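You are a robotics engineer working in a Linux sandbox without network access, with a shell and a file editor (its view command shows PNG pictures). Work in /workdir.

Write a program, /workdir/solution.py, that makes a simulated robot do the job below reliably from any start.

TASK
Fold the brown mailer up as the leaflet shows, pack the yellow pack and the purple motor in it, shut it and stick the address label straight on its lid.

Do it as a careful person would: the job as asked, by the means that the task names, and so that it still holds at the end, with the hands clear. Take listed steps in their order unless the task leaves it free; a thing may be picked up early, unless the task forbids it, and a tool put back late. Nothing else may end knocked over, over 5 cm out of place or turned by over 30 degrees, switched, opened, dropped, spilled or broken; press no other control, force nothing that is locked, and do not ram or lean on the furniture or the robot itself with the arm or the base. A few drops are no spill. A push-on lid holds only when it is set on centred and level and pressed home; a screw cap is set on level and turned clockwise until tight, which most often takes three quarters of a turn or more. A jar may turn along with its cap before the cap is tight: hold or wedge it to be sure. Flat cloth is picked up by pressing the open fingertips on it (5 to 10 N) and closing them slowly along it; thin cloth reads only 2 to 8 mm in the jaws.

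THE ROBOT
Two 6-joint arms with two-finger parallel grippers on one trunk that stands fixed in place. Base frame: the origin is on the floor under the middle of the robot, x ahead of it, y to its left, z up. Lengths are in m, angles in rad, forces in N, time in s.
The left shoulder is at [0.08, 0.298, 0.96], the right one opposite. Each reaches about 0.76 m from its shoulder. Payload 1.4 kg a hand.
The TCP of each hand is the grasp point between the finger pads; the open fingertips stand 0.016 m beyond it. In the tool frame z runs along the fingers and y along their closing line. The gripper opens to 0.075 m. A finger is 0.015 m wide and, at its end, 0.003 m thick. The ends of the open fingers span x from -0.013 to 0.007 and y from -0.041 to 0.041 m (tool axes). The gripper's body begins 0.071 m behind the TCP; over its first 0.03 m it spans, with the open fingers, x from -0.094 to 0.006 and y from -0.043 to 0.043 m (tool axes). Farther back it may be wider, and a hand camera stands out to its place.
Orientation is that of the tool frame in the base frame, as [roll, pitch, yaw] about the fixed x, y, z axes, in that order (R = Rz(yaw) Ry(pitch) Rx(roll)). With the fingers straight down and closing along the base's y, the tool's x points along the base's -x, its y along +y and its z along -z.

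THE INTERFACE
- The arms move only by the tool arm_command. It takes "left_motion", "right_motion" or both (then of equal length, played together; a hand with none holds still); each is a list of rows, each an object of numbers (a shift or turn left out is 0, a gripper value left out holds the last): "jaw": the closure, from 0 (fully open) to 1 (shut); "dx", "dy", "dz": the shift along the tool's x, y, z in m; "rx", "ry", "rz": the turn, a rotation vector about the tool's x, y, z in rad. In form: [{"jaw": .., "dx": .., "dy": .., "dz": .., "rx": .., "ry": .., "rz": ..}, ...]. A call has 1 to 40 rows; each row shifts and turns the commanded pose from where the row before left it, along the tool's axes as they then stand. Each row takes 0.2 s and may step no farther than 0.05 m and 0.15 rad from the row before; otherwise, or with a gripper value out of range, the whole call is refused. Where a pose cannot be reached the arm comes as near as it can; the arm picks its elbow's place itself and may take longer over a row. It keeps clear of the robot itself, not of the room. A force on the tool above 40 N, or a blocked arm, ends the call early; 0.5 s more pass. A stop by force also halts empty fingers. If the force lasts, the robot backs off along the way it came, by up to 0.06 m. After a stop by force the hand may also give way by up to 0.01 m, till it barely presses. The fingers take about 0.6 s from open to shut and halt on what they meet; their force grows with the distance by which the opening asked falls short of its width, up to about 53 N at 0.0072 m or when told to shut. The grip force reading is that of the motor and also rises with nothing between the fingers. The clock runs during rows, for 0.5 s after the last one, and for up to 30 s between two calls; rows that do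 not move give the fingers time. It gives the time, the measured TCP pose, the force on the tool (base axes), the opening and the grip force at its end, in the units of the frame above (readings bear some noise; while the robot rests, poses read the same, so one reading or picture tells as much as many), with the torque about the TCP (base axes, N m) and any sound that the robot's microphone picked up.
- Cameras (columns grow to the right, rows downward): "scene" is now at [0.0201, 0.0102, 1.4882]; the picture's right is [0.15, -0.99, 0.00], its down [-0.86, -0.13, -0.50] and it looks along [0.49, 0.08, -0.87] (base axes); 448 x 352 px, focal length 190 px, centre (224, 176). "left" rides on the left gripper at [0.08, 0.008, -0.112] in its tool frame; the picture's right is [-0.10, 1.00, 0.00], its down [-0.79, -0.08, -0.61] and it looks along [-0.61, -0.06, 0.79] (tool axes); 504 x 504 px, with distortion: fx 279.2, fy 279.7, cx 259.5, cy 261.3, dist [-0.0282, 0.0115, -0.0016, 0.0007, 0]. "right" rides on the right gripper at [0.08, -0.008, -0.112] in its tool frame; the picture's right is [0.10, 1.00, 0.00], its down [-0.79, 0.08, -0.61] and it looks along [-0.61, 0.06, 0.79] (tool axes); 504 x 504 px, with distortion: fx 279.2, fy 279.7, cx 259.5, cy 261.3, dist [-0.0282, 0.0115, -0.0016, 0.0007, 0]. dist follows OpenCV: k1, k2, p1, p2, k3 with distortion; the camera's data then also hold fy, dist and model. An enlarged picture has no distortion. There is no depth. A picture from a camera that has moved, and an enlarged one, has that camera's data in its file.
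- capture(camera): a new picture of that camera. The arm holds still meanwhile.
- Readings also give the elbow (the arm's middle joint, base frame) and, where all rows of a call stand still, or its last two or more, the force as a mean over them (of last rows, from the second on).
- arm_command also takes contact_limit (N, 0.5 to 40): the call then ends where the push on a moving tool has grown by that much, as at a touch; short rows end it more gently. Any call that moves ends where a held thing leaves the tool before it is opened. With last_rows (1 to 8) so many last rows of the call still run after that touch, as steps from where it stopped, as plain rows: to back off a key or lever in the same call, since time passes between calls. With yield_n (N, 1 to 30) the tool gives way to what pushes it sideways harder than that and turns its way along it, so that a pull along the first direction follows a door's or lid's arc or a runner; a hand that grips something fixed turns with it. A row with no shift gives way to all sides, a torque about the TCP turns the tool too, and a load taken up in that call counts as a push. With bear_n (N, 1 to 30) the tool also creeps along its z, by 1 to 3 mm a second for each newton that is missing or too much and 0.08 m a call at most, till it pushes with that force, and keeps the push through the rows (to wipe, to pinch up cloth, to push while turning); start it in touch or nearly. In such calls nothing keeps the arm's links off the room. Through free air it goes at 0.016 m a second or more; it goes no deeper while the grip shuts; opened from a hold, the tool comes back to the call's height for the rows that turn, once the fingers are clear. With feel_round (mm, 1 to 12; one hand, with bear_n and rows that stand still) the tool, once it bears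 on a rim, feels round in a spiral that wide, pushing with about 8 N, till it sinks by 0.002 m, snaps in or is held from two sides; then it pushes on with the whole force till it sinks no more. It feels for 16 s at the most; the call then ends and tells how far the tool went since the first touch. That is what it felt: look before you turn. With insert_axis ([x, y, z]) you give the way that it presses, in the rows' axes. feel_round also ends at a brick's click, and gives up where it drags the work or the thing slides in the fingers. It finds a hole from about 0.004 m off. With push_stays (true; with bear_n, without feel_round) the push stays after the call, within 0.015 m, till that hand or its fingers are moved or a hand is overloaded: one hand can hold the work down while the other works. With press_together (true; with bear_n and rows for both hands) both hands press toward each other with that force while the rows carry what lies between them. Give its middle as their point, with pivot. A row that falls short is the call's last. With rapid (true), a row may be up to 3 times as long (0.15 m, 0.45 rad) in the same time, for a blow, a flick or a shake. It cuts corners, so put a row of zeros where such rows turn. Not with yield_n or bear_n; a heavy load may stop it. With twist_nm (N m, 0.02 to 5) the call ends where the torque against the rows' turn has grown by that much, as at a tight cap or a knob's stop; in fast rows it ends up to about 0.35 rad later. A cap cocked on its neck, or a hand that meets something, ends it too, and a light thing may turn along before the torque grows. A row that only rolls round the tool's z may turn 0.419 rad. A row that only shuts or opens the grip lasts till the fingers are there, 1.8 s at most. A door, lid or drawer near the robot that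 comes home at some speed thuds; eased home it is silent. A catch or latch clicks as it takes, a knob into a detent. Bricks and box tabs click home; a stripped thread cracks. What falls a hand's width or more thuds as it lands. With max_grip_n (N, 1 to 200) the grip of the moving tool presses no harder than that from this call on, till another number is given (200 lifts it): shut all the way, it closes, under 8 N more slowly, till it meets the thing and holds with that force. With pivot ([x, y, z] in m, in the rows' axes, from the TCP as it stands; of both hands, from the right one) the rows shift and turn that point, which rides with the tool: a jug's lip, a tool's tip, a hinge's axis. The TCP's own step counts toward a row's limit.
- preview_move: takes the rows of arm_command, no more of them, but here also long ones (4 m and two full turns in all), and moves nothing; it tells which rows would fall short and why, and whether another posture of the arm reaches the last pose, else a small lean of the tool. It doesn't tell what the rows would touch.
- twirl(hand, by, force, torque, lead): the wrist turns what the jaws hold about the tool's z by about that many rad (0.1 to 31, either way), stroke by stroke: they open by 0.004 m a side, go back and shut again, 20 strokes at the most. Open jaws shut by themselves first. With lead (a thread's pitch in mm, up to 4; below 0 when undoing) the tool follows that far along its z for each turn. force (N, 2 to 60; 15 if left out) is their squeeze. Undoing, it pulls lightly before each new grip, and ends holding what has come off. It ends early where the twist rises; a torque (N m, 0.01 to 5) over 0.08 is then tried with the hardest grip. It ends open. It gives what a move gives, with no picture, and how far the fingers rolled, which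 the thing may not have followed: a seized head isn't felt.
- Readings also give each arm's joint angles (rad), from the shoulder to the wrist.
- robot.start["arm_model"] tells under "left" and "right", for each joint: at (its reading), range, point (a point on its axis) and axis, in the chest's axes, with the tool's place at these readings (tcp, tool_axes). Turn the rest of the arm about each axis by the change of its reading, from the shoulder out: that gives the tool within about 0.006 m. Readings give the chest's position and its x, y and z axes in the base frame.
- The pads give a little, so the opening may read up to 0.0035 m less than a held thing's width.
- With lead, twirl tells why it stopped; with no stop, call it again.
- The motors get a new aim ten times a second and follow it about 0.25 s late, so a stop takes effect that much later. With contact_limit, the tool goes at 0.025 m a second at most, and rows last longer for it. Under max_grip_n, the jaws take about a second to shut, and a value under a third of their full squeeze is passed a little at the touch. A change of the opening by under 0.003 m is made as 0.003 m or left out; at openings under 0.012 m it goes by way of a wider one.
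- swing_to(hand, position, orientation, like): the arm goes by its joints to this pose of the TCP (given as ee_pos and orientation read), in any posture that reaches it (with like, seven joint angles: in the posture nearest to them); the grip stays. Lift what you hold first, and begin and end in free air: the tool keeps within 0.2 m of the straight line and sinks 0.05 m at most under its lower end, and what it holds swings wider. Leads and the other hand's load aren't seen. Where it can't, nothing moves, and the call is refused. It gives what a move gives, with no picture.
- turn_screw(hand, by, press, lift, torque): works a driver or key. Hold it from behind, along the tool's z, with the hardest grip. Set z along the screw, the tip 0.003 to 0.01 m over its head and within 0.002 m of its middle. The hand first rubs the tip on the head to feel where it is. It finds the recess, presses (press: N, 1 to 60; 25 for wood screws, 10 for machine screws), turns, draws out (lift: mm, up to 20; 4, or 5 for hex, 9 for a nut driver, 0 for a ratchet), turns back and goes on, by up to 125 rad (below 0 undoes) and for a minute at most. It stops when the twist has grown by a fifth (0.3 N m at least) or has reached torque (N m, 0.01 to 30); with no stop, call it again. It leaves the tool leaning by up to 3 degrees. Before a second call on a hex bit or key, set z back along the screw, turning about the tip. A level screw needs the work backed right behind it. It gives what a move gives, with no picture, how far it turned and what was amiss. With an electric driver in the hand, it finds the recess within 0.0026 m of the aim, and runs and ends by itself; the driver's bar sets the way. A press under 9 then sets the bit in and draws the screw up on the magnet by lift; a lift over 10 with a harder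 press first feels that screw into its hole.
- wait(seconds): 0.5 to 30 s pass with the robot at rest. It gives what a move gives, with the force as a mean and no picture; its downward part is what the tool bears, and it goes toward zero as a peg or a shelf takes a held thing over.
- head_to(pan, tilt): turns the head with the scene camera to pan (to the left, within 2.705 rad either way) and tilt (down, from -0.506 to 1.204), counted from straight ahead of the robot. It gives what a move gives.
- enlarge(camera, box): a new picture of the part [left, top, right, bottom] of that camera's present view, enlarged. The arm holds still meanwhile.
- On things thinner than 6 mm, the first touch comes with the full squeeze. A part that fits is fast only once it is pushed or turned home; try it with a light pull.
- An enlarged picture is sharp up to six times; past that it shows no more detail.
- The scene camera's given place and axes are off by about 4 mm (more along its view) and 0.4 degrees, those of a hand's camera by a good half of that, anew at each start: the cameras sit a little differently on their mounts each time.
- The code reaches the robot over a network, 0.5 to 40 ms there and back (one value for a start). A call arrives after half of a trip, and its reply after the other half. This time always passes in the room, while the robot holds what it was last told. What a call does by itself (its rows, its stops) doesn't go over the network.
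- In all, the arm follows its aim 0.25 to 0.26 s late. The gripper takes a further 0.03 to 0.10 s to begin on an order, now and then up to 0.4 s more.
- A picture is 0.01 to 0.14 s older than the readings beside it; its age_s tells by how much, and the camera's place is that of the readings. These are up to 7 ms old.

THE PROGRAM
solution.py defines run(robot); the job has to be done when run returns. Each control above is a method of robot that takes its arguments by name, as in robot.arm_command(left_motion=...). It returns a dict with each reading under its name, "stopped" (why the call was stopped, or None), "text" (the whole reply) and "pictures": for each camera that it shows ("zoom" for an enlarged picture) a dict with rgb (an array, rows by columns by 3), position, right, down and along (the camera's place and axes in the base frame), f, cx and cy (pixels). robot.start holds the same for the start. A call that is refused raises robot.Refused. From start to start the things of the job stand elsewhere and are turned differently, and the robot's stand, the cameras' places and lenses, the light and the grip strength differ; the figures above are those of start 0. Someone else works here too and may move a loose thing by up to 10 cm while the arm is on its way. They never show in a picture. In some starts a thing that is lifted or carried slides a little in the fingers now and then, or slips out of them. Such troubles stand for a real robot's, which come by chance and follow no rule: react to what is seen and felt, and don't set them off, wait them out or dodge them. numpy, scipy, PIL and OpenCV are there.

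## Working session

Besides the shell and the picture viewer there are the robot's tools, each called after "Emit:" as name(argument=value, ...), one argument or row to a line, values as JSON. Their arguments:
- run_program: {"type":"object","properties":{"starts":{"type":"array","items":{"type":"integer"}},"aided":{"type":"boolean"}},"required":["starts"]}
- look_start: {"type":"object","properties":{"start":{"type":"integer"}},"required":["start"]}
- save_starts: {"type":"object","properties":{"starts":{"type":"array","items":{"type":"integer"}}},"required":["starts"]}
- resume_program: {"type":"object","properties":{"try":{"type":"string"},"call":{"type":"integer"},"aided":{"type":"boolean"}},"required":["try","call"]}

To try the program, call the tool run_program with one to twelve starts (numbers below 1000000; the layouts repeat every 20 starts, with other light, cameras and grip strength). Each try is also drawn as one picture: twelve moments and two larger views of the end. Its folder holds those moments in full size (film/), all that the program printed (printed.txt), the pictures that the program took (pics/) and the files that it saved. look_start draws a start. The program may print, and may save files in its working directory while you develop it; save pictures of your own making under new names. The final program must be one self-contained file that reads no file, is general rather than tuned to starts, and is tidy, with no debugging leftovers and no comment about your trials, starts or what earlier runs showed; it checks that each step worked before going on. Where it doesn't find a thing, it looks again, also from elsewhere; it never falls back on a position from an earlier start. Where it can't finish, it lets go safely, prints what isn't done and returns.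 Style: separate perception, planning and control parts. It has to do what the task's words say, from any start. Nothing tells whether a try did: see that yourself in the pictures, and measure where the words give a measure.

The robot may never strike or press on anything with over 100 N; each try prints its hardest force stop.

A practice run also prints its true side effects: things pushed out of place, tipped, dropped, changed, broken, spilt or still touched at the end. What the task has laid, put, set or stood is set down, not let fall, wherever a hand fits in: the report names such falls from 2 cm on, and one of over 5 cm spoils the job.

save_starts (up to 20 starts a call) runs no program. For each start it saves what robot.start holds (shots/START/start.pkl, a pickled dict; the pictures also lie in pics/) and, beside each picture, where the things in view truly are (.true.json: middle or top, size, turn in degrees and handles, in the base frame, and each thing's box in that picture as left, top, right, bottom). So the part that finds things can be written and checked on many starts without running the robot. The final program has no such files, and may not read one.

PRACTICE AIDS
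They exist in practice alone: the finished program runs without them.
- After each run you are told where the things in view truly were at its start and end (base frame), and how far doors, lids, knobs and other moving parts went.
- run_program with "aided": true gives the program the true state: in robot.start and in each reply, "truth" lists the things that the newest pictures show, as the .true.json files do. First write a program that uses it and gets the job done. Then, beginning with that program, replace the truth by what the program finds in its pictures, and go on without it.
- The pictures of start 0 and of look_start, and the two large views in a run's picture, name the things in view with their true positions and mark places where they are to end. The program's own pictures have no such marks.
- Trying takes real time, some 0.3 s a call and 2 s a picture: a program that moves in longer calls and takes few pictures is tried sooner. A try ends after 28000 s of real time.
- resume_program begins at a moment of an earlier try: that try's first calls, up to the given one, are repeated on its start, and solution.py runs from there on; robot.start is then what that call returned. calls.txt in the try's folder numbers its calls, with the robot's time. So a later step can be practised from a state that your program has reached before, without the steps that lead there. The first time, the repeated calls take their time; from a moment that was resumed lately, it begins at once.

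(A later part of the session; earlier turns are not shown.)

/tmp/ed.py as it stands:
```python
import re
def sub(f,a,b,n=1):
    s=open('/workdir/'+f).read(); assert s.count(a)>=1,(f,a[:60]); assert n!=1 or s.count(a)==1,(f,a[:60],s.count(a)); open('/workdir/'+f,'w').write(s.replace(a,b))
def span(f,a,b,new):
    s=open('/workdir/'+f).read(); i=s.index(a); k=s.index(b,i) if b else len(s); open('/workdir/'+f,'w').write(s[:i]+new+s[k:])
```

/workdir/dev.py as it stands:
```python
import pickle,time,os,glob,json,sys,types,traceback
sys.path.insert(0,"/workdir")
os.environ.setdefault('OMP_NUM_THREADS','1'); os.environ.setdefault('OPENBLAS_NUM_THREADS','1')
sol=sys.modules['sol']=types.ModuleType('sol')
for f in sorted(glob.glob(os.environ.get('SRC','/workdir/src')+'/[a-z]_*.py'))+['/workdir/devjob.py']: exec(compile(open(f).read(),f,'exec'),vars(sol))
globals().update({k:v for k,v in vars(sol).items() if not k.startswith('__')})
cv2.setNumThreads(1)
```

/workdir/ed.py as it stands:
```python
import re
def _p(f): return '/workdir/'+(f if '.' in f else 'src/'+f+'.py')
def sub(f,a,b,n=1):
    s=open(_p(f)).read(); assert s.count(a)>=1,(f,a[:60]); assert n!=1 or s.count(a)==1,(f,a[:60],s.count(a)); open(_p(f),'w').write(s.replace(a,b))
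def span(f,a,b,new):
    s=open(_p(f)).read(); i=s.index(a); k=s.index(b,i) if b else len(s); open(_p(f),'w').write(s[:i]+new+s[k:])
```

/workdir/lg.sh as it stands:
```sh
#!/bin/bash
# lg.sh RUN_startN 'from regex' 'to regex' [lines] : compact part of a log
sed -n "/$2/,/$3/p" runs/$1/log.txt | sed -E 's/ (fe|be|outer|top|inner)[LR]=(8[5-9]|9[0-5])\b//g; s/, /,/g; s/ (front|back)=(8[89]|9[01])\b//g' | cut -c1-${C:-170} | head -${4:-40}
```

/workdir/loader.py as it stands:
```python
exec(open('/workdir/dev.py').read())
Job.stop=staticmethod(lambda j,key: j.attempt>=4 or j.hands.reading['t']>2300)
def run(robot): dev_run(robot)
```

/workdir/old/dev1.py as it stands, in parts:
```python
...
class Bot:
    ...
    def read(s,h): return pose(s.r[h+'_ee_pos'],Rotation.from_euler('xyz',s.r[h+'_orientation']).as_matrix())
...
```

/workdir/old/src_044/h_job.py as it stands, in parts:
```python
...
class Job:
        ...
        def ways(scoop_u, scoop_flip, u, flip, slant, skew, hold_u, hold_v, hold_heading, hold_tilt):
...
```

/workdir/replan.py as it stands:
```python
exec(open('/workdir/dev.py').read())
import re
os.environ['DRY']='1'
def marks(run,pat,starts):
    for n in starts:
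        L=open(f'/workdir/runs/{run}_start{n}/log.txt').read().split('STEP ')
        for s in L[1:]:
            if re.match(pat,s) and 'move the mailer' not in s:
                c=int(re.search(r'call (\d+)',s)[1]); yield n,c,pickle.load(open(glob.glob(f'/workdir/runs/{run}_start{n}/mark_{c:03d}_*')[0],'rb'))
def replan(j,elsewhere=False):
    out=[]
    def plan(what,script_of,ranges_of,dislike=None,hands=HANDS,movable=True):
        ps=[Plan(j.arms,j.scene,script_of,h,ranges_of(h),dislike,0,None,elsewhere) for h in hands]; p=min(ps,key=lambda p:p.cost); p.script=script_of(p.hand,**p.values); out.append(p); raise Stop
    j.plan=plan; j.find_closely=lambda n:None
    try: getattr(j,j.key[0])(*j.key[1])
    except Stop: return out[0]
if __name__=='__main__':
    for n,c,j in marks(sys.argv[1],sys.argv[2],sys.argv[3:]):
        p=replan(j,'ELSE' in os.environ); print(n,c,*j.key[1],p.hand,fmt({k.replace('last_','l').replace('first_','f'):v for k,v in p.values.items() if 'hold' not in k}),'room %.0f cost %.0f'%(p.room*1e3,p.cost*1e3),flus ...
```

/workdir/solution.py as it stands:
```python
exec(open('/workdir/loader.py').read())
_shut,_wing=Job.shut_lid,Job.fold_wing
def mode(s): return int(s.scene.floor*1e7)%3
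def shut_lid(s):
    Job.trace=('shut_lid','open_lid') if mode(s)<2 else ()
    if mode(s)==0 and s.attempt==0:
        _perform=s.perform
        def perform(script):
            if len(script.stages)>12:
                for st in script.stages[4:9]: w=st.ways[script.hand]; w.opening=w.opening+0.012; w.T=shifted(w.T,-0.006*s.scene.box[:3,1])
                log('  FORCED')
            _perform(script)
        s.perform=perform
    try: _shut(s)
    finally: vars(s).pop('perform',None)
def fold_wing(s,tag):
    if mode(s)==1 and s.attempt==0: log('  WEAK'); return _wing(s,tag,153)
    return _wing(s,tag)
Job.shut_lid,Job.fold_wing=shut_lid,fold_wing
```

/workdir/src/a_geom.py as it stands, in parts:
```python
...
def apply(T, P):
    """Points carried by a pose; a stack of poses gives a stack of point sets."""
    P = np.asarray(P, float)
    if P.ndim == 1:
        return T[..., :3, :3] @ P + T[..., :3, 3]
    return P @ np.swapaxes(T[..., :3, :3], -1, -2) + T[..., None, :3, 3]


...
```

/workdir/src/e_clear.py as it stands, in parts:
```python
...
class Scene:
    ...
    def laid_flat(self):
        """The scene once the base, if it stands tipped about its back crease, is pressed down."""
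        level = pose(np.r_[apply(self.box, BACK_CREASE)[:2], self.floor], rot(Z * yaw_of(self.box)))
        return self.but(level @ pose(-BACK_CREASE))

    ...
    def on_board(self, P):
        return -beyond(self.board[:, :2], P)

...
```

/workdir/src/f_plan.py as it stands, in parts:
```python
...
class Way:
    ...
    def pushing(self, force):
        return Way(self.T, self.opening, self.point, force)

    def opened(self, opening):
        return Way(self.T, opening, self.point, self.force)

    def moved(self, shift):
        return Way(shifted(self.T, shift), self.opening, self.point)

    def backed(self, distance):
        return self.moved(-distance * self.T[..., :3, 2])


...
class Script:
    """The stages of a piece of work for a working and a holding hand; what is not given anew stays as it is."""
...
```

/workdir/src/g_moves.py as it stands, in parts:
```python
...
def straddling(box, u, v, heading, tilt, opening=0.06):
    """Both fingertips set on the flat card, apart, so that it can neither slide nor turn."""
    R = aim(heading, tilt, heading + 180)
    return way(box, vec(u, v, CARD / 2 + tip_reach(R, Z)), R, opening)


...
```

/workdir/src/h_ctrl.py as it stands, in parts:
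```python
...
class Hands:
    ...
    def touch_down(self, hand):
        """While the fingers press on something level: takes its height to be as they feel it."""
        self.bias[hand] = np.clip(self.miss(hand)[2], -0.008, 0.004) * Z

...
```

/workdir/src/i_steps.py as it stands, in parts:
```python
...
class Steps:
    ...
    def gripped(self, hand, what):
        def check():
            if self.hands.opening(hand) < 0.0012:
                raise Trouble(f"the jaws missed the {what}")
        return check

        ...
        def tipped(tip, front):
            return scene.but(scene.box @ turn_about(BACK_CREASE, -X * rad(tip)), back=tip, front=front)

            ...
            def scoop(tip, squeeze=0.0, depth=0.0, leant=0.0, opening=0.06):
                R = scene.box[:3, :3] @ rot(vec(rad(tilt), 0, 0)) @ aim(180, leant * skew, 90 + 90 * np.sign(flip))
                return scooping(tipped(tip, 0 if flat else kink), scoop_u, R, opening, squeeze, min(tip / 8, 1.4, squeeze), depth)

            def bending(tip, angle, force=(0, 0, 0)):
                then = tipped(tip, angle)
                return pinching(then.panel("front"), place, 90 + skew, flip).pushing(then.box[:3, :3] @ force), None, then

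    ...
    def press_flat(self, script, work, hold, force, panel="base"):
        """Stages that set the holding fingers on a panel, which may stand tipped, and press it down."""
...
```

```bash
cd /workdir && C=230 ./lg.sh 089_start52022 'STEP begin' 'call 145' 70 | grep -v route; sed -n 83,152p src/i_steps.py; sed -n 177,199p src/i_steps.py
```

```text
STEP begin try 0 call 62 t=84
  plan raise the front wall right scoop_u=-0.066 tilt=9 u=-0.062 flip=-0.537 skew=8.96 hold_u=-0.066 hold_v=0.0781 hold_heading=310 hold_tilt=3.68 room -82 cost 16503 2s 
  plan raise the front wall right scoop_u=-0.066 tilt=9 u=-0.062 flip=-0.831 skew=13.4 hold_u=-0.066 hold_v=0.0813 hold_heading=369 hold_tilt=-0.294 room -75 cost 15965 2s 
  plan turn the blank left edge=4.71 pivot_u=-0.0192 pivot_v=0.0458 swing=-80 follow=1 heading=213 tilt=27.2 roll=26 hold_heading=408 hold_tilt=26 room 9 cost 39 5s 
     1 c65 l o0 e[1,-1,2] F[1,-1,-1] r o0 e[0,0,3] F[-2,-1,1] | 449 72 43.0
     2 c66 l o0 e[-5,5,-4] F[1,0,0] r o0 e[0,-2,0] F[-1,-2,7] | 449 72 43.0
     10 c67 l o0 e[-6,-3,-2] F[-1,-1,0] r o0 e[0,-2,-1] F[-4,-4,0] | 487 49 1.0
     11 c68 l o0 e[-2,-4,-2] F[0,0,-1] r o0 e[1,-2,-3] F[4,4,-1] | 487 49 1.0
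  TROUBLE Postponed 
  look p75 482 59 1.2 outerR=5  | pack 565 310 109 (-1 -2 -4) motor 325 339 84 (4 0 -4) feeder 444 -233 -90 (1 1 -0)
STEP begin try 0 call 76 t=115
  plan raise the front wall right scoop_u=-0.0619 tilt=7 u=-0.062 flip=0.559 skew=-20 hold_u=-0.0618 hold_v=0.104 hold_heading=278 hold_tilt=33.5 room 16 cost 8 4s 
     3 c79 r o60 e[0,-1,2] F[-1,-1,0] l o60 e[-4,3,-2] F[1,0,20] | 487 49 1.0
     5 c80 r o60 e[0,-1,0] F[1,0,7] l o60 e[-2,4,-2] F[0,0,19] | 487 49 1.0
     8 c81 r o60 e[-2,1,0] F[2,-5,4] l o60 e[-3,2,-2] F[-1,4,18] | 487 49 1.0
     14 c82 r o60 e[-2,-7,-4] F[-2,-8,2] l o60 e[-3,2,-2] F[-1,3,22] | 487 52 1.0 tip=25 front=8 back=15 lid=10
     18 c83 r o60 e[1,-1,-1] F[-3,-2,4] l o60 e[-3,2,-2] F[-1,2,20] | 487 49 1.0
     20 c84 r o60 e[-1,0,0] F[0,-7,-2] l o60 e[-3,2,-2] F[-2,3,20] | 487 49 1.0
     26 c85 r o40 e[-2,3,-5] F[2,1,1] l o60 e[-3,2,-2] F[-2,3,20] | 487 51 1.0 tip=54 front=6 back=42 lid=12
     27 c86 r o21 e[2,-7,-4] F[3,1,0] l o60 e[-4,3,-2] F[-1,1,17] | 488 51 1.0 tip=58 front=6 back=44 lid=14
     28 c88 r o2 e[2,-1,-3] F[2,0,0] l o60 e[-3,3,-2] F[-1,1,17] | 488 51 1.0 tip=57 front=25 back=44 lid=13
     29 c90 r o2 e[1,5,3] F[1,-1,0] l o60 e[-3,3,-2] F[-1,0,16] | 488 52 1.0 tip=80 front=11 back=64 lid=16
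     32 c91 r o2 e[3,6,-1] F[1,1,0] l o60 e[0,-2,-1] F[1,0,-1] | 488 51 1.0 tip=58 front=17 back=49 lid=10
     37 c94 r o2 e[0,-6,-2] F[0,-1,3] l o20 e[-1,-2,-3] F[0,-1,0] | 488 43 0.0 tip=7 back=30
     40 c95 r o50 e[1,0,-1] F[3,2,-1] l o20 e[-1,-2,-3] F[0,0,-1] | 488 46 0.0 tip=29 front=47 back=28
  look p97 481 43 6.3 tip=26 front=47(!44) back=28  | pack 565 312 104 (-2 -0 -9) motor 324 339 89 (2 1 1) feeder 443 -232 -89 (0 2 0)
STEP crease_front try 0 call 98 t=170
  plan fold the front wall right u=0.0443 follow=0 hold_u=-0.00499 hold_v=0.0428 heading=71.8 tilt=37.3 roll=-179 hold_heading=426 hold_tilt=-6.38 room 15 cost 13 5s 
     3 c101 r o0 e[0,-3,2] F[1,0,-1] l o40 e[-1,3,0] F[2,0,20] | 487 33 6.0 front=44 back=18
     10 c103 r o0 e[-1,-1,1] F[-1,-6,7] l o39 e[-1,4,-1] F[0,0,20] | 487 34 6.0 front=142 back=10 feL=-14 feR=-14
     17 c104 r o0 e[1,1,-2] F[0,0,-1] l o40 e[0,0,-4] F[-1,0,-1] | 487 34 6.0 tip=19 front=84 back=18
  look p106 481 44 6.4 tip=16 front=85 back=18  | pack 565 312 105 (-1 -0 -8) motor 325 339 91 (3 0 4) feeder 443 -232 -90 (-0 2 -0)
STEP begin try 1 call 107 t=207
  plan raise the front wall right scoop_u=-0.0629 tilt=9 u=-0.062 flip=0.525 skew=-15.7 hold_u=-0.063 hold_v=0.106 hold_heading=295 hold_tilt=38.7 room 15 cost 8 5s 
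     3 c110 r o59 e[-1,-1,2] F[-1,-1,0] l o59 e[-5,4,-3] F[-2,0,21] | 487 35 6.0 tip=21 front=84 back=19
     5 c111 r o60 e[-1,22,-3] F[-4,-4,1] l o60 e[-4,4,-3] F[-1,0,22] | 487 35 6.0 tip=24 front=110 back=24
     11 c112 r o40 e[-3,16,-5] F[2,0,1] l o60 e[-4,4,-3] F[-2,1,20] | 487 34 6.0 tip=19 front=114 back=19
     12 c113 r o21 e[0,-1,-2] F[1,1,-1] l o59 e[-3,3,-2] F[-3,0,18] | 487 35 6.0 tip=27 front=85 back=25
     13 c115 r o0 e[0,0,-2] F[1,1,0] l o59 e[-3,3,-2] F[-2,0,17] | 487 35 6.0 tip=27 front=85 back=25
  TROUBLE Trouble the jaws missed the front wall
  look p125 481 44 6.5 tip=22 front=87 back=23  | pack 563 309 109 (-3 -3 -4) motor 325 339 85 (3 1 -2) feeder 443 -232 -90 (-0 2 -0)
STEP begin try 2 call 126 t=240
  plan raise the front wall right scoop_u=-0.066 tilt=9 u=-0.062 flip=0.566 skew=-15.7 hold_u=-0.066 hold_v=0.105 hold_heading=276 hold_tilt=43.5 room 11 cost 10 3s 
     3 c129 r o60 e[1,0,3] F[0,-1,0] l o60 e[-3,3,-2] F[-3,0,22] | 487 35 6.0 tip=26 front=85 back=24
     5 c130 r o60 e[-1,18,-5] F[5,1,2] l o60 e[-4,3,-3] F[-2,1,21] | 487 35 6.0 tip=30 front=112 back=28
     11 c131 r o40 e[-3,13,-7] F[2,1,0] l o60 e[-4,3,-3] F[-3,2,23] | 487 35 6.0 tip=26 front=116 back=26
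     12 c132 r o20 e[-1,1,-2] F[3,2,1] l o60 e[-4,3,-2] F[-3,2,18] | 487 34 6.0 tip=28 front=85 back=25
     13 c134 r o0 e[0,1,0] F[0,0,0] l o60 e[-3,3,-2] F[-3,0,18] | 487 34 6.0 tip=28 front=85 back=25
  TROUBLE Trouble the jaws missed the front wall
  look p144 481 44 6.5 tip=23 back=24  | pack 565 310 108 (-1 -2 -6) motor 325 339 88 (3 1 0) feeder 443 -233 -90 (0 1 -0)
STEP begin try 3 call 145 t=271
STEP begin try 4 call 164 t=305
STOP ('begin',()) t=305 cpu=57
    def raise_front(self, top):
        """Pins the back wall and lifts the front edge with a pad: once, to leave it clear of the board, and once more,
        until the wall slides into the jaws. Then bends both creases far enough for a finger to get under the walls."""
        scene = self.scene.laid_flat()
        forward, start, kink = scene.box[:3, 1], max(scene.angles["back"], 0), max(scene.angles["front"], 0)
        flat, rest = start < 6 and kink < 15, top / 2

        def tipped(tip, front):
            return scene.but(scene.box @ turn_about(BACK_CREASE, -X * rad(tip)), back=tip, front=front)

        def script_of(hand, scoop_u, tilt, u, flip, skew, hold_u, hold_v, hold_heading, hold_tilt):
            def scoop(tip, squeeze=0.0, depth=0.0, leant=0.0, opening=0.06):
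                R = scene.box[:3, :3] @ rot(vec(rad(tilt), 0, 0)) @ aim(180, leant * skew, 90 + 90 * np.sign(flip))
                return scooping(tipped(tip, 0 if flat else kink), scoop_u, R, opening, squeeze, min(tip / 8, 1.4, squeeze), depth)

            def bending(tip, angle, force=(0, 0, 0)):
                then = tipped(tip, angle)
                return pinching(then.panel("front"), place, 90 + skew, flip).pushing(then.box[:3, :3] @ force), None, then

            place = vec(u, -0.094, 0)
            hold = straddling(scene.box, hold_u, hold_v + 0.032 * abs(cos(hold_heading)), hold_heading, hold_tilt)
            s = Script(hand, tipped(start, kink), ["front", "front_earL", "front_earR"])
            first, depth = (0, 0) if flat else (start, 0.01)
            ledge = scene.on_board(apply(scene.box, vec(scoop_u, -0.1165, 0))) + (0 if flat else PLENTY)
            before = scoop(first, 0, depth).moved(-np.clip(ledge / 2, 0.0065, 0.009)[..., None] * forward)
            self.press_flat(s, before.moved(0.03 * Z), hold, 20, "back")
            s.add(before.moved(0.002 * Z), step=0.012)
            s.ways[hand].room = ledge - 0.012
            if flat:
                s.via(before.pushing(-8 * Z), pause=0, check=lambda: self.hands.touch_down(hand))
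                s.via(before.pushing(-3 * Z))
                s.via(scoop(0).pushing(forward - 4 * Z), step=0.004)
                s.via(scoop(0).pushing(7 * forward - 5 * Z), hold.pushing(-20 * Z - 3 * forward), pause=0)
                for tip in (0, 1, 4, 10, 20):
                    s.add(scoop(tip, 7), None, tipped(tip, 0), step=0.012, weighed=tip == 10)
                s.add(scoop(34, 7), None, tipped(34, 0), step=0.012, pause=0)
                s.via(scoop(20, 3), step=0.03)
                s.via(scoop(14).moved(-0.012 * forward))
                s.via(before.moved(0.001 * Z), None, tipped(0, 0))
                s.via(before.pushing(-3 * Z), pause=0)
                s.via(scoop(0).pushing(3 * forward - 3 * Z), step=0.004)
            s.via(scoop(first, 6, depth), step=0.004, pause=0)
            for tip in np.linspace(first, max(40 - kink, first), 5):
                s.via(scoop(tip, 6, depth, np.interp(tip, [first + 10, first + 60], [0, 0.8])), step=0.015)
            last = max(56 - kink, first)
            s.add(scoop(last, 4, 0.016, 0.75, 0.04), None, tipped(last, kink), step=0.012, pause=0)
            s.add(bending(58, 24)[0].opened(0.02), hold.pushing(-16 * Z), tipped(58, 24), step=0.012, pause=0)
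            s.via(*bending(58, 24), pause=0.5, check=self.gripped(hand, "front wall"))
            s.add(*bending(top, 16, 2.4 * Z), step=0.03, pause=6)
            s.via(*bending(55, 22), step=0.03)
            s.via(None, hold)
            s.add(None, hold.backed(0.02), pause=0)
            s.via(None, self.aside(other_than(hand)).opened(0.02), free=True)
            s.via(*bending(40, 42), step=0.03)
            s.add(*bending(20, 62), step=0.03)
            for angle in (80, 94):
                then = scene.but(back=rest, front=angle)
                s.add(pinching(then.panel("front"), place, 90 + skew, flip).pushing(-3 * Z), None, then, step=0.03)
            s.stages[-1].pause = 2
            done = pinching(scene.but(front=75).panel("front"), place, 90 + skew, flip)
            s.via(done)
            s.via(done.opened(0.05))
            s.via(done.opened(0.05).backed(0.05), None, scene.but(back=rest, front=48), step=0.03)
            return s

        self.perform(self.plan("raise the front wall", script_of, lambda hand: dict(
            scoop_u=(-0.066, 0.066), tilt=(7, 9), u=(-0.062, 0.062), flip=(-1, 1), skew=(-48, 48), hold_u=(-0.068, 0.068), hold_v=(0.078, 0.108),
            **self.pin(hand, (-35, 52))), lambda scoop_u, u, hold_u, skew, **_:
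            0.15 * abs(scoop_u - hold_u) + 0.1 * abs(scoop_u - u) + 0.01 * (abs(u) < 0.028) + 0.01 * (abs(scoop_u) < 0.022) + 1e-4 * abs(skew), movable=False))

    def crease_front(self, top=144):
        """Bends the front wall right over, so that it springs back to upright."""
        scene = self.scene.laid_flat()
        angles = np.linspace(scene.angles["front"] - 4, top, 7)

        def script_of(hand, u, heading, tilt, roll, follow, hold_u, hold_v, hold_heading, hold_tilt):
            def at(angle, load=0.0):
                R = scene.box[:3, :3] @ rot(-X * rad(follow * (angle - top))[..., None]) @ aim(heading, tilt, roll)
                return sweeping(scene.but(front=angle).panel("front"), FRONT_AND_EARS, -side * u, -0.103, R,
                                load * np.interp(angle, [125, top], [3.8, 11]))
            side, s = self.arms[hand].side, Script(hand, scene, ["front"])
            hold = straddling(scene.box, side * hold_u, hold_v - 0.022 * abs(cos(hold_heading)), hold_heading, hold_tilt, 0.04)
            self.press_flat(s, at(angles[0]).backed(0.04), hold, 20)
            self.sweep(s, "front", at, angles, 0.04, 12)
            s.via(None, hold)
            s.via(None, hold.moved(0.05 * Z))
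            return s

        self.perform(self.plan("fold the front wall", script_of, lambda hand: dict(
            u=(0.022, 0.065), follow=(0, 0.4), hold_u=(-0.02, 0.07), hold_v=(0.03, 0.043), **self.stance(hand, tilt=(10, 55)),
            **self.pin(hand)),
            lambda u, hold_u, heading, tilt, **_: 0.15 * (u + hold_u) + 3e-4 * np.maximum(30 - tilt * sin(heading), 0)))
```

View /workdir/runs/089_start52022/film.png

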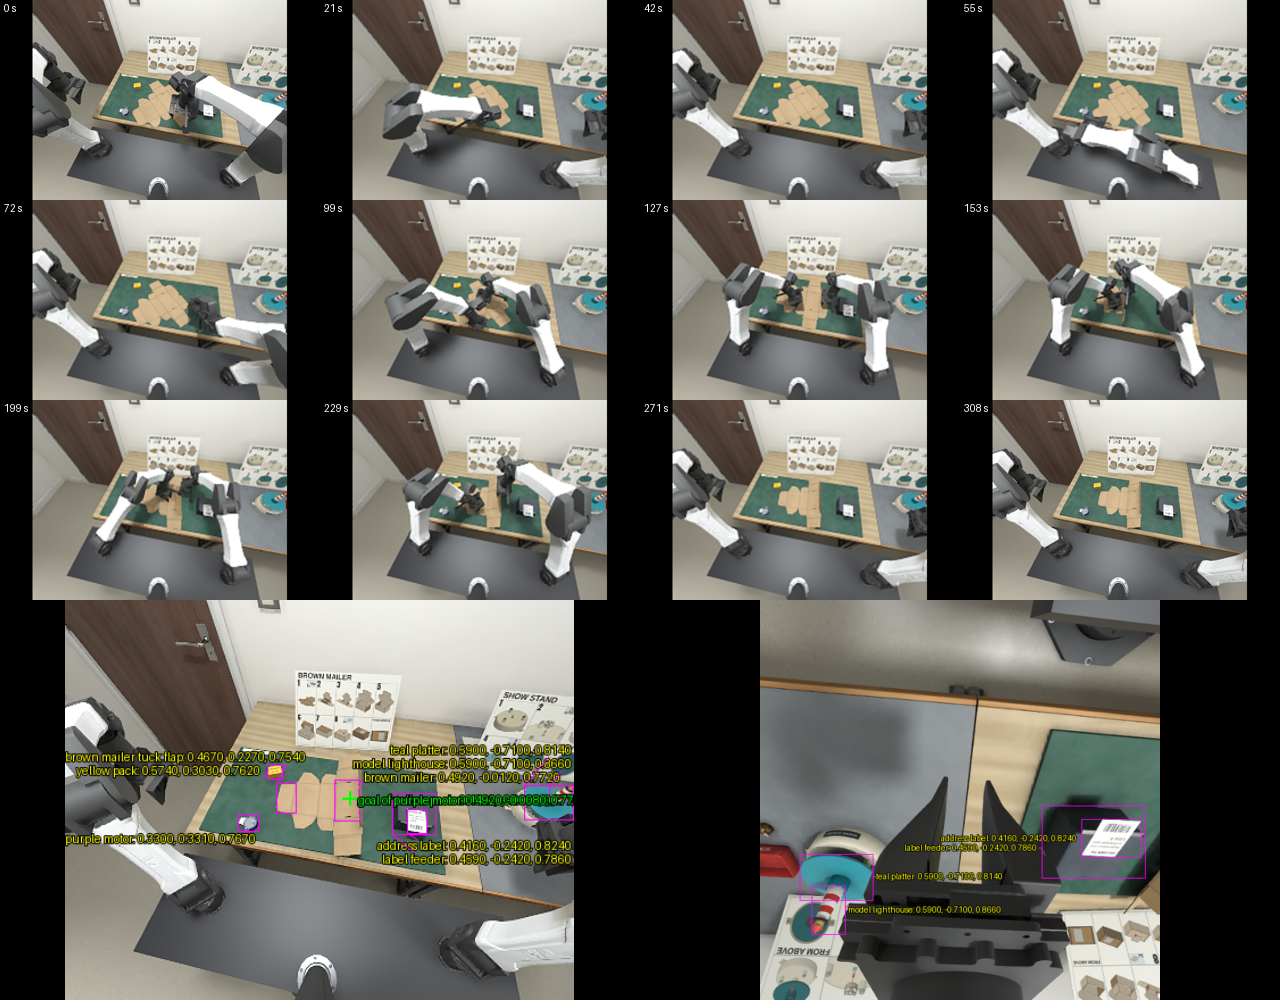

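```bash
cd /workdir && cat > t19.py <<'EOF'
import glob,re,numpy as np
for d in sorted(glob.glob('runs/08[5689]_*')):
    try: L=open(d+'/log.txt').read().split('STEP ')
    except: continue
    for i,s in enumerate(L):
        if s.startswith('begin') and i+2<len(L) and L[i+1].startswith('crease_front'):
            p=re.findall(r'plan raise.*',s)[-1]; g=lambda k:float(re.search(r' %s=(\S+)'%k,p)[1])
            top=[l for l in s.split('\n') if re.match(r' +29 c',l)]
            f=lambda t,k:(re.findall(r' %s=(-?\d+)'%k,t) or ['-'])[0]
            lk=lambda s:re.findall(r'look.*',s)[-1]
            cf=[l for l in L[i+1].split('\n') if re.match(r' +3 c',l)]
            cb=[l for x in L[i+2:i+4] if x.startswith('crease_back') and 'move the' not in x for l in x.split('\n') if re.match(r' +3 c',l)]
            print(d[5:8],d[14:],'hv %.3f far %.3f tilt %3.0f'%(g('hold_v'),g('hold_v')+.064*abs(np.cos(np.radians(g('hold_heading')))),g('hold_tilt')),'top',[f(top[0],k) for k in('tip','back','lid')] if top else '','seen',f(lk(s),'back'),'pressed',f(cf[0],'back') if cf else '','seen',f(lk(L[i+1]),'back'),'cb',f(cb[0],'back') if cb else '')
EOF
python t19.py | sort -k4 | tr -d "'"; sed -n 200,252p src/i_steps.py
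```

```text
088 51159 hv 0.078 far 0.130 tilt -35 top [79, 79, -] seen 36 pressed 38 seen 37 cb 37
089 52045 hv 0.078 far 0.137 tilt -35 top [82, 82, -] seen 39 pressed 39 seen 40 cb 39
088 51052 hv 0.078 far 0.140 tilt -35 top [79, 79, -] seen 39 pressed 38 seen 40 cb 37
085 30043 hv 0.079 far 0.142 tilt -35 top [81, 81, -] seen 39 pressed 39 seen 40 cb 39
086 40492 hv 0.081 far 0.143 tilt -35 top [80, 80, -] seen 39 pressed 38 seen 39 cb 38
088 51130 hv 0.084 far 0.103 tilt -33 top [81, 80, -] seen 38 pressed 38 seen 37 cb 37
085 30019 hv 0.084 far 0.146 tilt  43 top [82, 81, -] seen 37 pressed 38 seen 37 cb 38
085 30016 hv 0.086 far 0.146 tilt  48 top [79, 78, -] seen 38 pressed 37 seen 37 cb 37
089 52196 hv 0.086 far 0.146 tilt  49 top [76, 75, -] seen 37 pressed 36 seen 36 cb 35
088 50216 hv 0.086 far 0.147 tilt  49 top [77, 76, -] seen 36 pressed 36 seen 36 cb 35
088 51004 hv 0.087 far 0.151 tilt  44 top [81, 81, -] seen 38 pressed 38 seen 39 cb 38
086 40368 hv 0.089 far 0.152 tilt -35 top [79, 79, -] seen 39 pressed 38 seen 39 cb 37
088 51183 hv 0.089 far 0.153 tilt -35 top [82, 82, -] seen 39 pressed 39 seen 40 cb 38
088 51028 hv 0.090 far 0.154 tilt -27 top [80, 80, -] seen 40 pressed 38 seen 41 cb 37
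088 51161 hv 0.091 far 0.155 tilt  45 top [81, 81, -] seen 39 pressed 38 seen 39 cb 38
086 40862 hv 0.092 far 0.098 tilt  39 top [81, 80, -] seen 39 pressed 38 seen 40 cb 
085 30026 hv 0.092 far 0.155 tilt  44 top [80, 80, -] seen 38 pressed 37 seen 39 cb 37
086 41099 hv 0.092 far 0.155 tilt  44 top [82, 82, -] seen 37 pressed 39 seen 38 cb 39
085 30002 hv 0.096 far 0.144 tilt -21 top [80, 78, -] seen 40 pressed 34 seen 38 cb 
089 52087 hv 0.097 far 0.158 tilt  45 top [82, 81, -] seen 38 pressed 38 seen 38 cb 38
088 50193 hv 0.098 far 0.159 tilt  45 top [81, 81, -] seen 39 pressed 38 seen 40 cb 38
089 52217 hv 0.100 far 0.102 tilt  41 top [76, 76, -] seen 38 pressed 26 seen 30 cb 30
089 52153 hv 0.101 far 0.162 tilt  45 top [80, 79, -] seen 38 pressed 38 seen 39 cb 38
086 40635 hv 0.101 far 0.163 tilt  45 top [81, 79, -] seen 36 pressed 38 seen 38 cb 38
089 51004 hv 0.101 far 0.164 tilt  44 top [81, 81, -] seen 38 pressed 38 seen 40 cb 38
085 20607 hv 0.102 far 0.162 tilt  45 top [80, 79, -] seen 38 pressed 37 seen 37 cb 38
089 52066 hv 0.102 far 0.163 tilt  41 top [81, 79, -] seen 37 pressed 37 seen 38 cb 37
086 40124 hv 0.102 far 0.165 tilt  46 top [81, 80, -] seen 38 pressed 38 seen 39 cb 38
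086 40514 hv 0.103 far 0.164 tilt  45 top [82, 80, -] seen 39 pressed 38 seen 38 cb 38
085 20910 hv 0.103 far 0.165 tilt  42 top [81, 77, -] seen 37 pressed 37 seen 36 cb 36
088 51074 hv 0.103 far 0.165 tilt  45 top [80, 79, -] seen 36 pressed 37 seen 37 cb 37
086 40757 hv 0.104 far 0.108 tilt  40 top [76, 76, -] seen 37 pressed 36 seen 37 cb 35
089 52022 hv 0.104 far 0.113 tilt  34 top [80, 64, 16] seen 28 pressed 18 seen 18 cb 
088 51115 hv 0.105 far 0.166 tilt  45 top [81, 78, -] seen 37 pressed 37 seen 37 cb 37
085 30040 hv 0.106 far 0.164 tilt  44 top [82, 78, -] seen 38 pressed 37 seen 37 cb 37
085 30011 hv 0.106 far 0.169 tilt  45 top [80, 78, -] seen 38 pressed 37 seen 38 cb 37
086 40245 hv 0.106 far 0.170 tilt  43 top [82, 79, -] seen 38 pressed 37 seen 39 cb 37
085 30009 hv 0.107 far 0.170 tilt  45 top [80, 78, -] seen 37 pressed 37 seen 38 cb 37
086 40970 hv 0.107 far 0.171 tilt  33 top [81, 76, 5] seen 36 pressed 24 seen 29 cb 33
086 41100 hv 0.108 far 0.165 tilt  43 top [80, 75, 5] seen 36 pressed 35 seen 36 cb 35
085 21213 hv 0.108 far 0.168 tilt  45 top [81, 77, -] seen 37 pressed 36 seen 36 cb 36
088 51098 hv 0.108 far 0.168 tilt  45 top [82, 77, 4] seen 34 pressed 35 seen 35 cb 35
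089 52174 hv 0.108 far 0.169 tilt  44 top [82, 78, -] seen 37 pressed 37 seen 36 cb 36
085 8198 hv 0.108 far 0.169 tilt  45 top [82, 77, 5] seen 32 pressed 35 seen 34 cb 35
086 40001 hv 0.108 far 0.171 tilt  45 top [80, 78, -] seen 36 pressed 36 seen 37 cb 36
089 52131 hv 0.108 far 0.171 tilt  45 top [81, 79, -] seen 37 pressed 37 seen 37 cb 37
089 52000 hv 0.108 far 0.172 tilt  44 top [81, 76, 5] seen 36 pressed 36 seen 37 cb 36
089 52109 hv 0.108 far 0.172 tilt  45 top [78, 78, -] seen 38 pressed 37 seen 38 cb 37
    def crease_back(self, top=147):
        """Bends the back wall right over, by the lid and at last by its own rim, so that it springs back to upright."""
        scene = self.scene.laid_flat()
        angles = np.r_[np.linspace(scene.angles["back"] - 4, 95, 4), 110, 122, 133]
        self.attempts["crease again"] += scene.angles["back"] > 76

        def script_of(hand, first_u, last_u, first_v, last_v, follow, heading, tilt, roll, hold_u, hold_heading, hold_tilt, **last):
            def at(angle, load=0.0, slid=0.0):
                stance = between((heading, tilt, roll), last.values(), slid)
                R = scene.box[:3, :3] @ rot(X * rad((1 - slid) * follow * (angle - top))[..., None]) @ aim(*stance)
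                u, v = between((first_u, first_v), (last_u, last_v), np.interp(angle, [angles[0], 100], [0, 1]))
                v = v + slid * (0.106 - v)
                return lifting_lid(scene.but(back=angle), -side * u, v, R, load * 0.24 / (v - 0.0515))
            side, s = self.arms[hand].side, Script(hand, scene, ["lid", "back", "wingL", "wingR"])
            hold = straddling(scene.box, side * hold_u, 0, hold_heading, hold_tilt, 0.072)
            self.press_flat(s, at(angles[0]).backed(0.07), hold, 22)
            s.add(at(angles[0]))
            for angle in angles[1:]:
                w, then = at(angle, np.clip((angle - angles[0]) / 30, 0, 1)), scene.but(back=angle)
                s.add(sparing_wing(w, then, "RL"[int(side > 0)]), None, then)
            for slid in (0.5, 1):
                w = at(131, 0.9, slid)
                s.add(w.pushing(w.force - 0.45 * np.linalg.norm(w.force, axis=-1)[..., None] * s.scene.panel("back")[:3, 1]))
            bent = at(top, 0, 1).pushing(scene.box[:3, :3] @ [0, -3.8, -11.4])
            s.add(bent, None, scene.but(back=top), pause=0, check=lambda: self.bear_on(hand, bent, scene.but(back=top).panel("back")))
            s.via(at(133, 1, 1), step=0.03)
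            s.via(at(133, 1, 0.5), step=0.03)
            for angle in np.linspace(133, 72, 5):
                s.via(at(angle, 0.5 * (angle > 100)), step=0.03)
            s.add(at(72).backed(0.07), None, scene.but(back=80), step=0.03)
            s.via(None, hold)
            s.via(None, hold.moved(0.05 * Z))
            return s

        self.perform(self.plan("fold the back wall", script_of, lambda hand: dict(
            first_u=(0.05, 0.095), last_u=(0, 0.062), first_v=(0.165, 0.19), last_v=(0.16, 0.2), follow=(0, 0.5), hold_u=(0.14, 0.195),
            **self.stance(hand, tilt=(30, 70)), **self.pin(hand, (-48, 48)), **self.stance(hand, "last_", (0, 50))),
            lambda first_u, last_u, last_v, hold_u, heading, roll, last_heading, last_roll, **_:
            0.15 * first_u + 0.02 * (last_u + hold_u) / (last_v - 0.05) + 2e-5 * (abs(heading - last_heading) + abs(roll - last_roll))))

    def bear_on(self, hand, w, wall, torque=0.82):
        """Keeps a torque on the back wall, wherever on it the fingers have come to lie, and eases it as the wall creeps."""
        outward, inward = wall[:3, 1], wall[:3, 2]
        reached = lambda: apply(self.hands.pose(hand), TIP) - apply(w.T, TIP)
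        start = reached() @ inward
        for k in range(5):
            lever, crept = 0.0545 + reached() @ outward, reached() @ inward - start
            torque = np.clip(torque * (1 - 30 * (crept - 0.009) * (k > 0)), 0.6, 0.92)
            self.hands.go(hand, w.pushing(unit(w.force) * torque / max(lever, 0.056) + np.clip(500 * (0.05 - lever), 0, 4) * outward))
            self.hands.wait(2)
            self.note("bear")

    # ---- ears and side walls ---------------------------------------------------------
```

```bash
cd /workdir && cat > t20.py <<'EOF'
from replan import *
for n,c,j in marks('089','begin try 1|crease_back try 0',sys.argv[1:]):
    for b in (24,18,12):
        j.scene=j.scene.laid_flat().but(back=b); j.key=('crease_back',())
        for e in (False,True):
            p=replan(j,e); print(n,b,e,p.hand,fmt({k:v for k,v in p.values.items() if k in('first_u','first_v','tilt','heading','follow')}),'room %.0f cost %.0f'%(p.room*1e3,p.cost*1e3),flush=True)
            if p.room>.008: break
EOF
(python t20.py 52022 52000 > o1.txt &  python t20.py 52131 52109 > o2.txt; wait; cat o1.txt o2.txt); for s in 089_start52217 086_start40970; do C=200 ./lg.sh $s 'STEP crease_front' 'STEP crease_back' 7;  grep -B1 'STEP crease_front' runs/$s/log.txt | head -1 | cut -c1-80; done
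```

```text
52022 24 False left first_u=0.074 first_v=0.178 follow=0.277 heading=325 tilt=33.7 room -12 cost 603
52022 24 True left first_u=0.0699 first_v=0.182 follow=0.324 heading=344 tilt=36.1 room 5 cost 80
52022 18 False right first_u=0.05 first_v=0.18 follow=0.358 heading=34.1 tilt=68.4 room -26 cost 2000
52022 18 True right first_u=0.0942 first_v=0.189 follow=0.0219 heading=23.6 tilt=45 room -25 cost 2000
52022 12 False left first_u=0.0613 first_v=0.174 follow=0.161 heading=281 tilt=49.6 room -49 cost 2000
52022 12 True right first_u=0.0618 first_v=0.18 follow=0.0102 heading=4.77 tilt=40.1 room -25 cost 2000
52000 24 False left first_u=0.0902 first_v=0.189 follow=0.137 heading=3.97 tilt=56.8 room 13 cost 50
52000 18 False left first_u=0.05 first_v=0.175 follow=0.286 heading=74.6 tilt=50.3 room -23 cost 2000
52000 18 True left first_u=0.0942 first_v=0.175 follow=0.292 heading=12 tilt=65.9 room -5 cost 111
52000 12 False left first_u=0.0766 first_v=0.177 follow=0.418 heading=60.8 tilt=69.9 room -32 cost 2000
52000 12 True left first_u=0.05 first_v=0.174 follow=0.0427 heading=106 tilt=37.5 room -23 cost 2000
52131 24 False left first_u=0.095 first_v=0.19 follow=0 heading=15.9 tilt=63 room 8 cost 61
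52131 18 False left first_u=0.0566 first_v=0.172 follow=0.123 heading=19.1 tilt=57.3 room -50 cost 2000
52131 18 True left first_u=0.095 first_v=0.186 follow=0.228 heading=14.2 tilt=66.4 room -1 cost 93
52131 12 False right first_u=0.0692 first_v=0.187 follow=0.0211 heading=96.3 tilt=58.1 room -42 cost 2000
52131 12 True left first_u=0.0696 first_v=0.179 follow=0.0032 heading=21.5 tilt=56.3 room -26 cost 2000
52109 24 False right first_u=0.0948 first_v=0.188 follow=0 heading=169 tilt=57.4 room 8 cost 60
52109 18 False right first_u=0.0852 first_v=0.185 follow=0.25 heading=158 tilt=69.4 room -17 cost 2000
52109 18 True right first_u=0.0577 first_v=0.166 follow=0.00933 heading=153 tilt=51.5 room -25 cost 2000
52109 12 False right first_u=0.0803 first_v=0.19 follow=0.0451 heading=161 tilt=68.3 room -37 cost 2000
52109 12 True right first_u=0.0678 first_v=0.181 follow=0.135 heading=200 tilt=43.7 room -26 cost 2000
STEP crease_front try 0 call 84 t=138
  plan fold the front wall right u=0.022 follow=0.000859 hold_u=0.07 hold_v=0.0428 heading=417 tilt=34.8 roll=54.8 hold_heading=319 hold_tilt=40.3 room 14 cost 27 4s 
     3 c87 r o0 e[-1,0,3] F[-2,0,0] l o40 e[-3,8,-1] F[0,1,21] | 489 -32 30.0 front=50 back=26
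     10 c89 r o0 e[-3,-1,-3] F[3,-5,7] l o39 e[-4,7,-2] F[-1,1,21] | 489 -31 30.0 front=143 back=26 feL=-13 feR=-13
     17 c90 r o0 e[-1,1,-4] F[0,0,0] l o40 e[-1,2,-4] F[0,-1,-1] | 488 -32 31.0 front=85 back=28
  look p92 484 -26 30.4 front=83 back=30  | pack 676 187 72 (-0 -2 3) motor 426 313 134 (2 1 4) feeder 495 -370 -93 (-2 0 -3)
STEP crease_back try 0 call 93 t=176
  look p83 485 -27 30.0 front=49 back=38  | pack 676 186 70 (-0 -2 1) motor 426 
STEP crease_front try 0 call 84 t=151
  plan fold the front wall left u=0.022 follow=0.0209 hold_u=0.0476 hold_v=0.0429 heading=63 tilt=47 roll=-60.9 hold_heading=82.4 hold_tilt=1.29 room 16 cost 16 10s 
     3 c87 l o0 e[1,-1,1] F[0,-1,1] r o40 e[1,-3,-3] F[-3,-2,20] | 504 57 -150.0 front=49 back=24
     10 c89 l o0 e[-1,1,-2] F[-4,5,6] r o40 e[2,-4,-3] F[-1,-1,21] | 504 56 -151.0 front=142 back=23 feL=-15 feR=-15
     17 c90 l o0 e[-3,-1,-2] F[-2,1,0] r o40 e[1,-2,-4] F[-2,0,-1] | 504 55 -151.0 tip=31 front=84 back=30
  look p92 502 52 -151.0 tip=29 front=86 back=29  | pack 351 306 69 (0 -4 7) motor 449 380 146 (-2 -2 4) feeder 438 -274 -91 (1 2 -1)
STEP crease_back try 0 call 93 t=195
  look p83 499 53 -150.7 front=50 back=36  | pack 350 305 60 (-1 -5 -1) motor 45
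```

```bash
cd /workdir && cat > /tmp/e.py <<'EOF'
import sys; sys.path.insert(0,'/workdir')
from ed import *
span('i_steps', '''            place = vec(u, -0.094, 0)
            hold = straddling(scene.box, hold_u, hold_v + 0.032''', '''            s.add(*bending(top, 16, 2.4 * Z), step=0.03, pause=6)''',
'''            def scoop_up():
                first, depth = (0, 0) if flat else (start, 0.01)
                ledge = scene.on_board(apply(scene.box, vec(scoop_u, -0.1165, 0))) + (0 if flat else PLENTY)
                before = scoop(first, 0, depth).moved(-np.clip(ledge / 2, 0.0065, 0.009)[..., None] * forward)
                self.press_flat(s, before.moved(0.03 * Z), hold, 20, "back")
                s.add(before.moved(0.002 * Z), step=0.012)
                s.ways[hand].room = ledge - 0.012
                if flat:
                    s.via(before.pushing(-8 * Z), pause=0, check=lambda: self.hands.touch_down(hand))
                    s.via(before.pushing(-3 * Z))
                    s.via(scoop(0).pushing(forward - 4 * Z), step=0.004)
                    s.via(scoop(0).pushing(7 * forward - 5 * Z), hold.pushing(-20 * Z - 3 * forward), pause=0)
                    for tip in (0, 1, 4, 10, 20):
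                        s.add(scoop(tip, 7), None, tipped(tip, 0), step=0.012, weighed=tip == 10)
                    s.add(scoop(34, 7), None, tipped(34, 0), step=0.012, pause=0)
                    s.via(scoop(20, 3), step=0.03)
                    s.via(scoop(14).moved(-0.012 * forward))
                    s.via(before.moved(0.001 * Z), None, tipped(0, 0))
                    s.via(before.pushing(-3 * Z), pause=0)
                    s.via(scoop(0).pushing(3 * forward - 3 * Z), step=0.004)
                s.via(scoop(first, 6, depth), step=0.004, pause=0)
                for tip in np.linspace(first, max(40 - kink, first), 5):
                    s.via(scoop(tip, 6, depth, np.interp(tip, [first + 10, first + 60], [0, 0.8])), step=0.015)
                last = max(56 - kink, first)
                s.add(scoop(last, 4, 0.016, 0.75, 0.04), None, tipped(last, kink), step=0.012, pause=0)
                s.add(bending(58, 24)[0].opened(0.02), hold.pushing(-16 * Z), tipped(58, 24), step=0.012, pause=0)
                s.via(*bending(58, 24), pause=0.5, check=self.gripped(hand, "front wall"))

            def take_standing_wall():
                grip = bending(start, np.minimum(kink, 100 - start))[0]
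                self.press_flat(s, grip.opened(0.06).backed(0.06), hold, 20, "back")
                s.add(grip.opened(0.06), pause=0)
                s.via(grip, pause=0.5, check=self.gripped(hand, "front wall"))
                s.add(*bending(58, 34), step=0.015)

            place = vec(u, -0.094, 0)
            hold = straddling(scene.box, hold_u, hold_v + 0.032 * abs(cos(hold_heading)) - TIP_HALF_WIDTH * abs(sin(hold_heading)),
                              hold_heading, hold_tilt)
            s = Script(hand, tipped(start, kink), ["front", "front_earL", "front_earR"])
            (scoop_up if kink < 35 else take_standing_wall)()
''')
sub('i_steps','''hold = straddling(scene.box, side * hold_u, hold_v - 0.022 * abs(cos(hold_heading)), hold_heading, hold_tilt, 0.04)''',
'''hold = straddling(scene.box, side * hold_u, hold_v - 0.022 * abs(cos(hold_heading)) - TIP_HALF_WIDTH * abs(sin(hold_heading)),
                              hold_heading, hold_tilt, 0.04)''')
sub('i_steps','np.minimum(kink, 100 - start)','min(kink, 100 - start)')
EOF
python /tmp/e.py; cp loader.py solution.py
S="52000 52022 51004 52045 52066 52087 52109 52131 52153 52174 52196 52217"
(python replan.py 089 'begin try [01]' 52022 52196 52217 52000; python replan.py 088 'begin try 0' 50216 51130; python replan.py 086 'begin try 0' 40970 40862 40757 )> o1.txt & (python replan.py 089 'crease_front try 0' $S; python replan.py 086 'crease_front try 0' 40970 ) > o2.txt; wait; cut -c1-140 o1.txt o2.txt;  for s in $S; do grep -h 'plan fold the front wall' runs/089_start$s/log.txt | grep -o 'room.*' | tr '\n' ' '; done
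```

```text
52022 62 right scoop_u=-0.066 tilt=9 u=-0.062 flip=-0.414 skew=8.9 room -82 cost 16503
52022 76 right scoop_u=-0.0534 tilt=7.01 u=-0.0538 flip=0.363 skew=-21.6 room 16 cost 8
52022 107 right scoop_u=-0.0612 tilt=7.05 u=-0.0614 flip=0.501 skew=-15.7 room 18 cost 8
52196 62 left scoop_u=0.0252 tilt=8.3 u=-0.062 flip=-0.542 skew=1.15 room -1 cost 99
52217 62 right scoop_u=-0.066 tilt=7 u=-0.062 flip=0.697 skew=-4.84 room 8 cost 16
52000 62 right scoop_u=0.0454 tilt=8.89 u=0.0444 flip=-0.968 skew=32.9 room 12 cost 14
50216 62 left scoop_u=0.0285 tilt=8.34 u=0.0378 flip=-0.916 skew=-8.91 room -1 cost 99
51130 62 left scoop_u=0.0618 tilt=8.7 u=0.0618 flip=-0.433 skew=9.97 room 17 cost 7
40970 62 left scoop_u=0.0617 tilt=8.33 u=0.0617 flip=-0.318 skew=9.94 room 17 cost 7
40862 62 right scoop_u=-0.066 tilt=9 u=-0.062 flip=-0.297 skew=8.88 room -82 cost 16573
40862 76 right scoop_u=-0.062 tilt=7.05 u=-0.062 flip=0.631 skew=-19.8 room 19 cost 8
40757 62 right scoop_u=-0.066 tilt=7 u=-0.062 flip=1 skew=-4.9 room 9 cost 15
52000 84 right u=0.0384 follow=0.000317 heading=123 tilt=36.2 roll=-172 room 15 cost 10
52022 98 right u=0.0467 follow=0 heading=76.5 tilt=42.6 roll=-183 room 14 cost 13
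51004 84 right u=0.0245 follow=0 heading=160 tilt=39 roll=11 room 10 cost 22
52045 84 left u=0.053 follow=0 heading=41.6 tilt=47.8 roll=-38.5 room 15 cost 7
52066 84 left u=0.022 follow=0.0018 heading=53 tilt=40.2 roll=-43.1 room 16 cost 8
52087 84 right u=0.022 follow=0 heading=144 tilt=51.8 roll=64.3 room 15 cost 8
52109 84 right u=0.0343 follow=0 heading=157 tilt=48.5 roll=4.79 room 14 cost 13
52131 84 right u=0.0324 follow=0 heading=131 tilt=41.8 roll=-138 room 16 cost 7
52153 84 right u=0.0543 follow=0.0482 heading=143 tilt=55 roll=4.05 room 17 cost 9
52174 84 left u=0.022 follow=0 heading=51.4 tilt=42 roll=-35.6 room 15 cost 7
52196 84 right u=0.0225 follow=0 heading=136 tilt=53.3 roll=55.4 room 16 cost 8
52217 84 right u=0.0615 follow=0 heading=402 tilt=33.7 roll=68.6 room 13 cost 35
40970 84 left u=0.022 follow=0 heading=65.1 tilt=33.3 roll=-48.9 room 18 cost 16
room 15 cost 9 6s  room 15 cost 13 5s  room 11 cost 22 6s  room 15 cost 7 5s  room 18 cost 8 5s  room 15 cost 7 6s  room 17 cost 14 6s  room 17 cost 6 6s  room 16 cost 8 6s  room 15 cost 7 5s  room 16 cost 8 6s  room 14 cost 27 4s  
```

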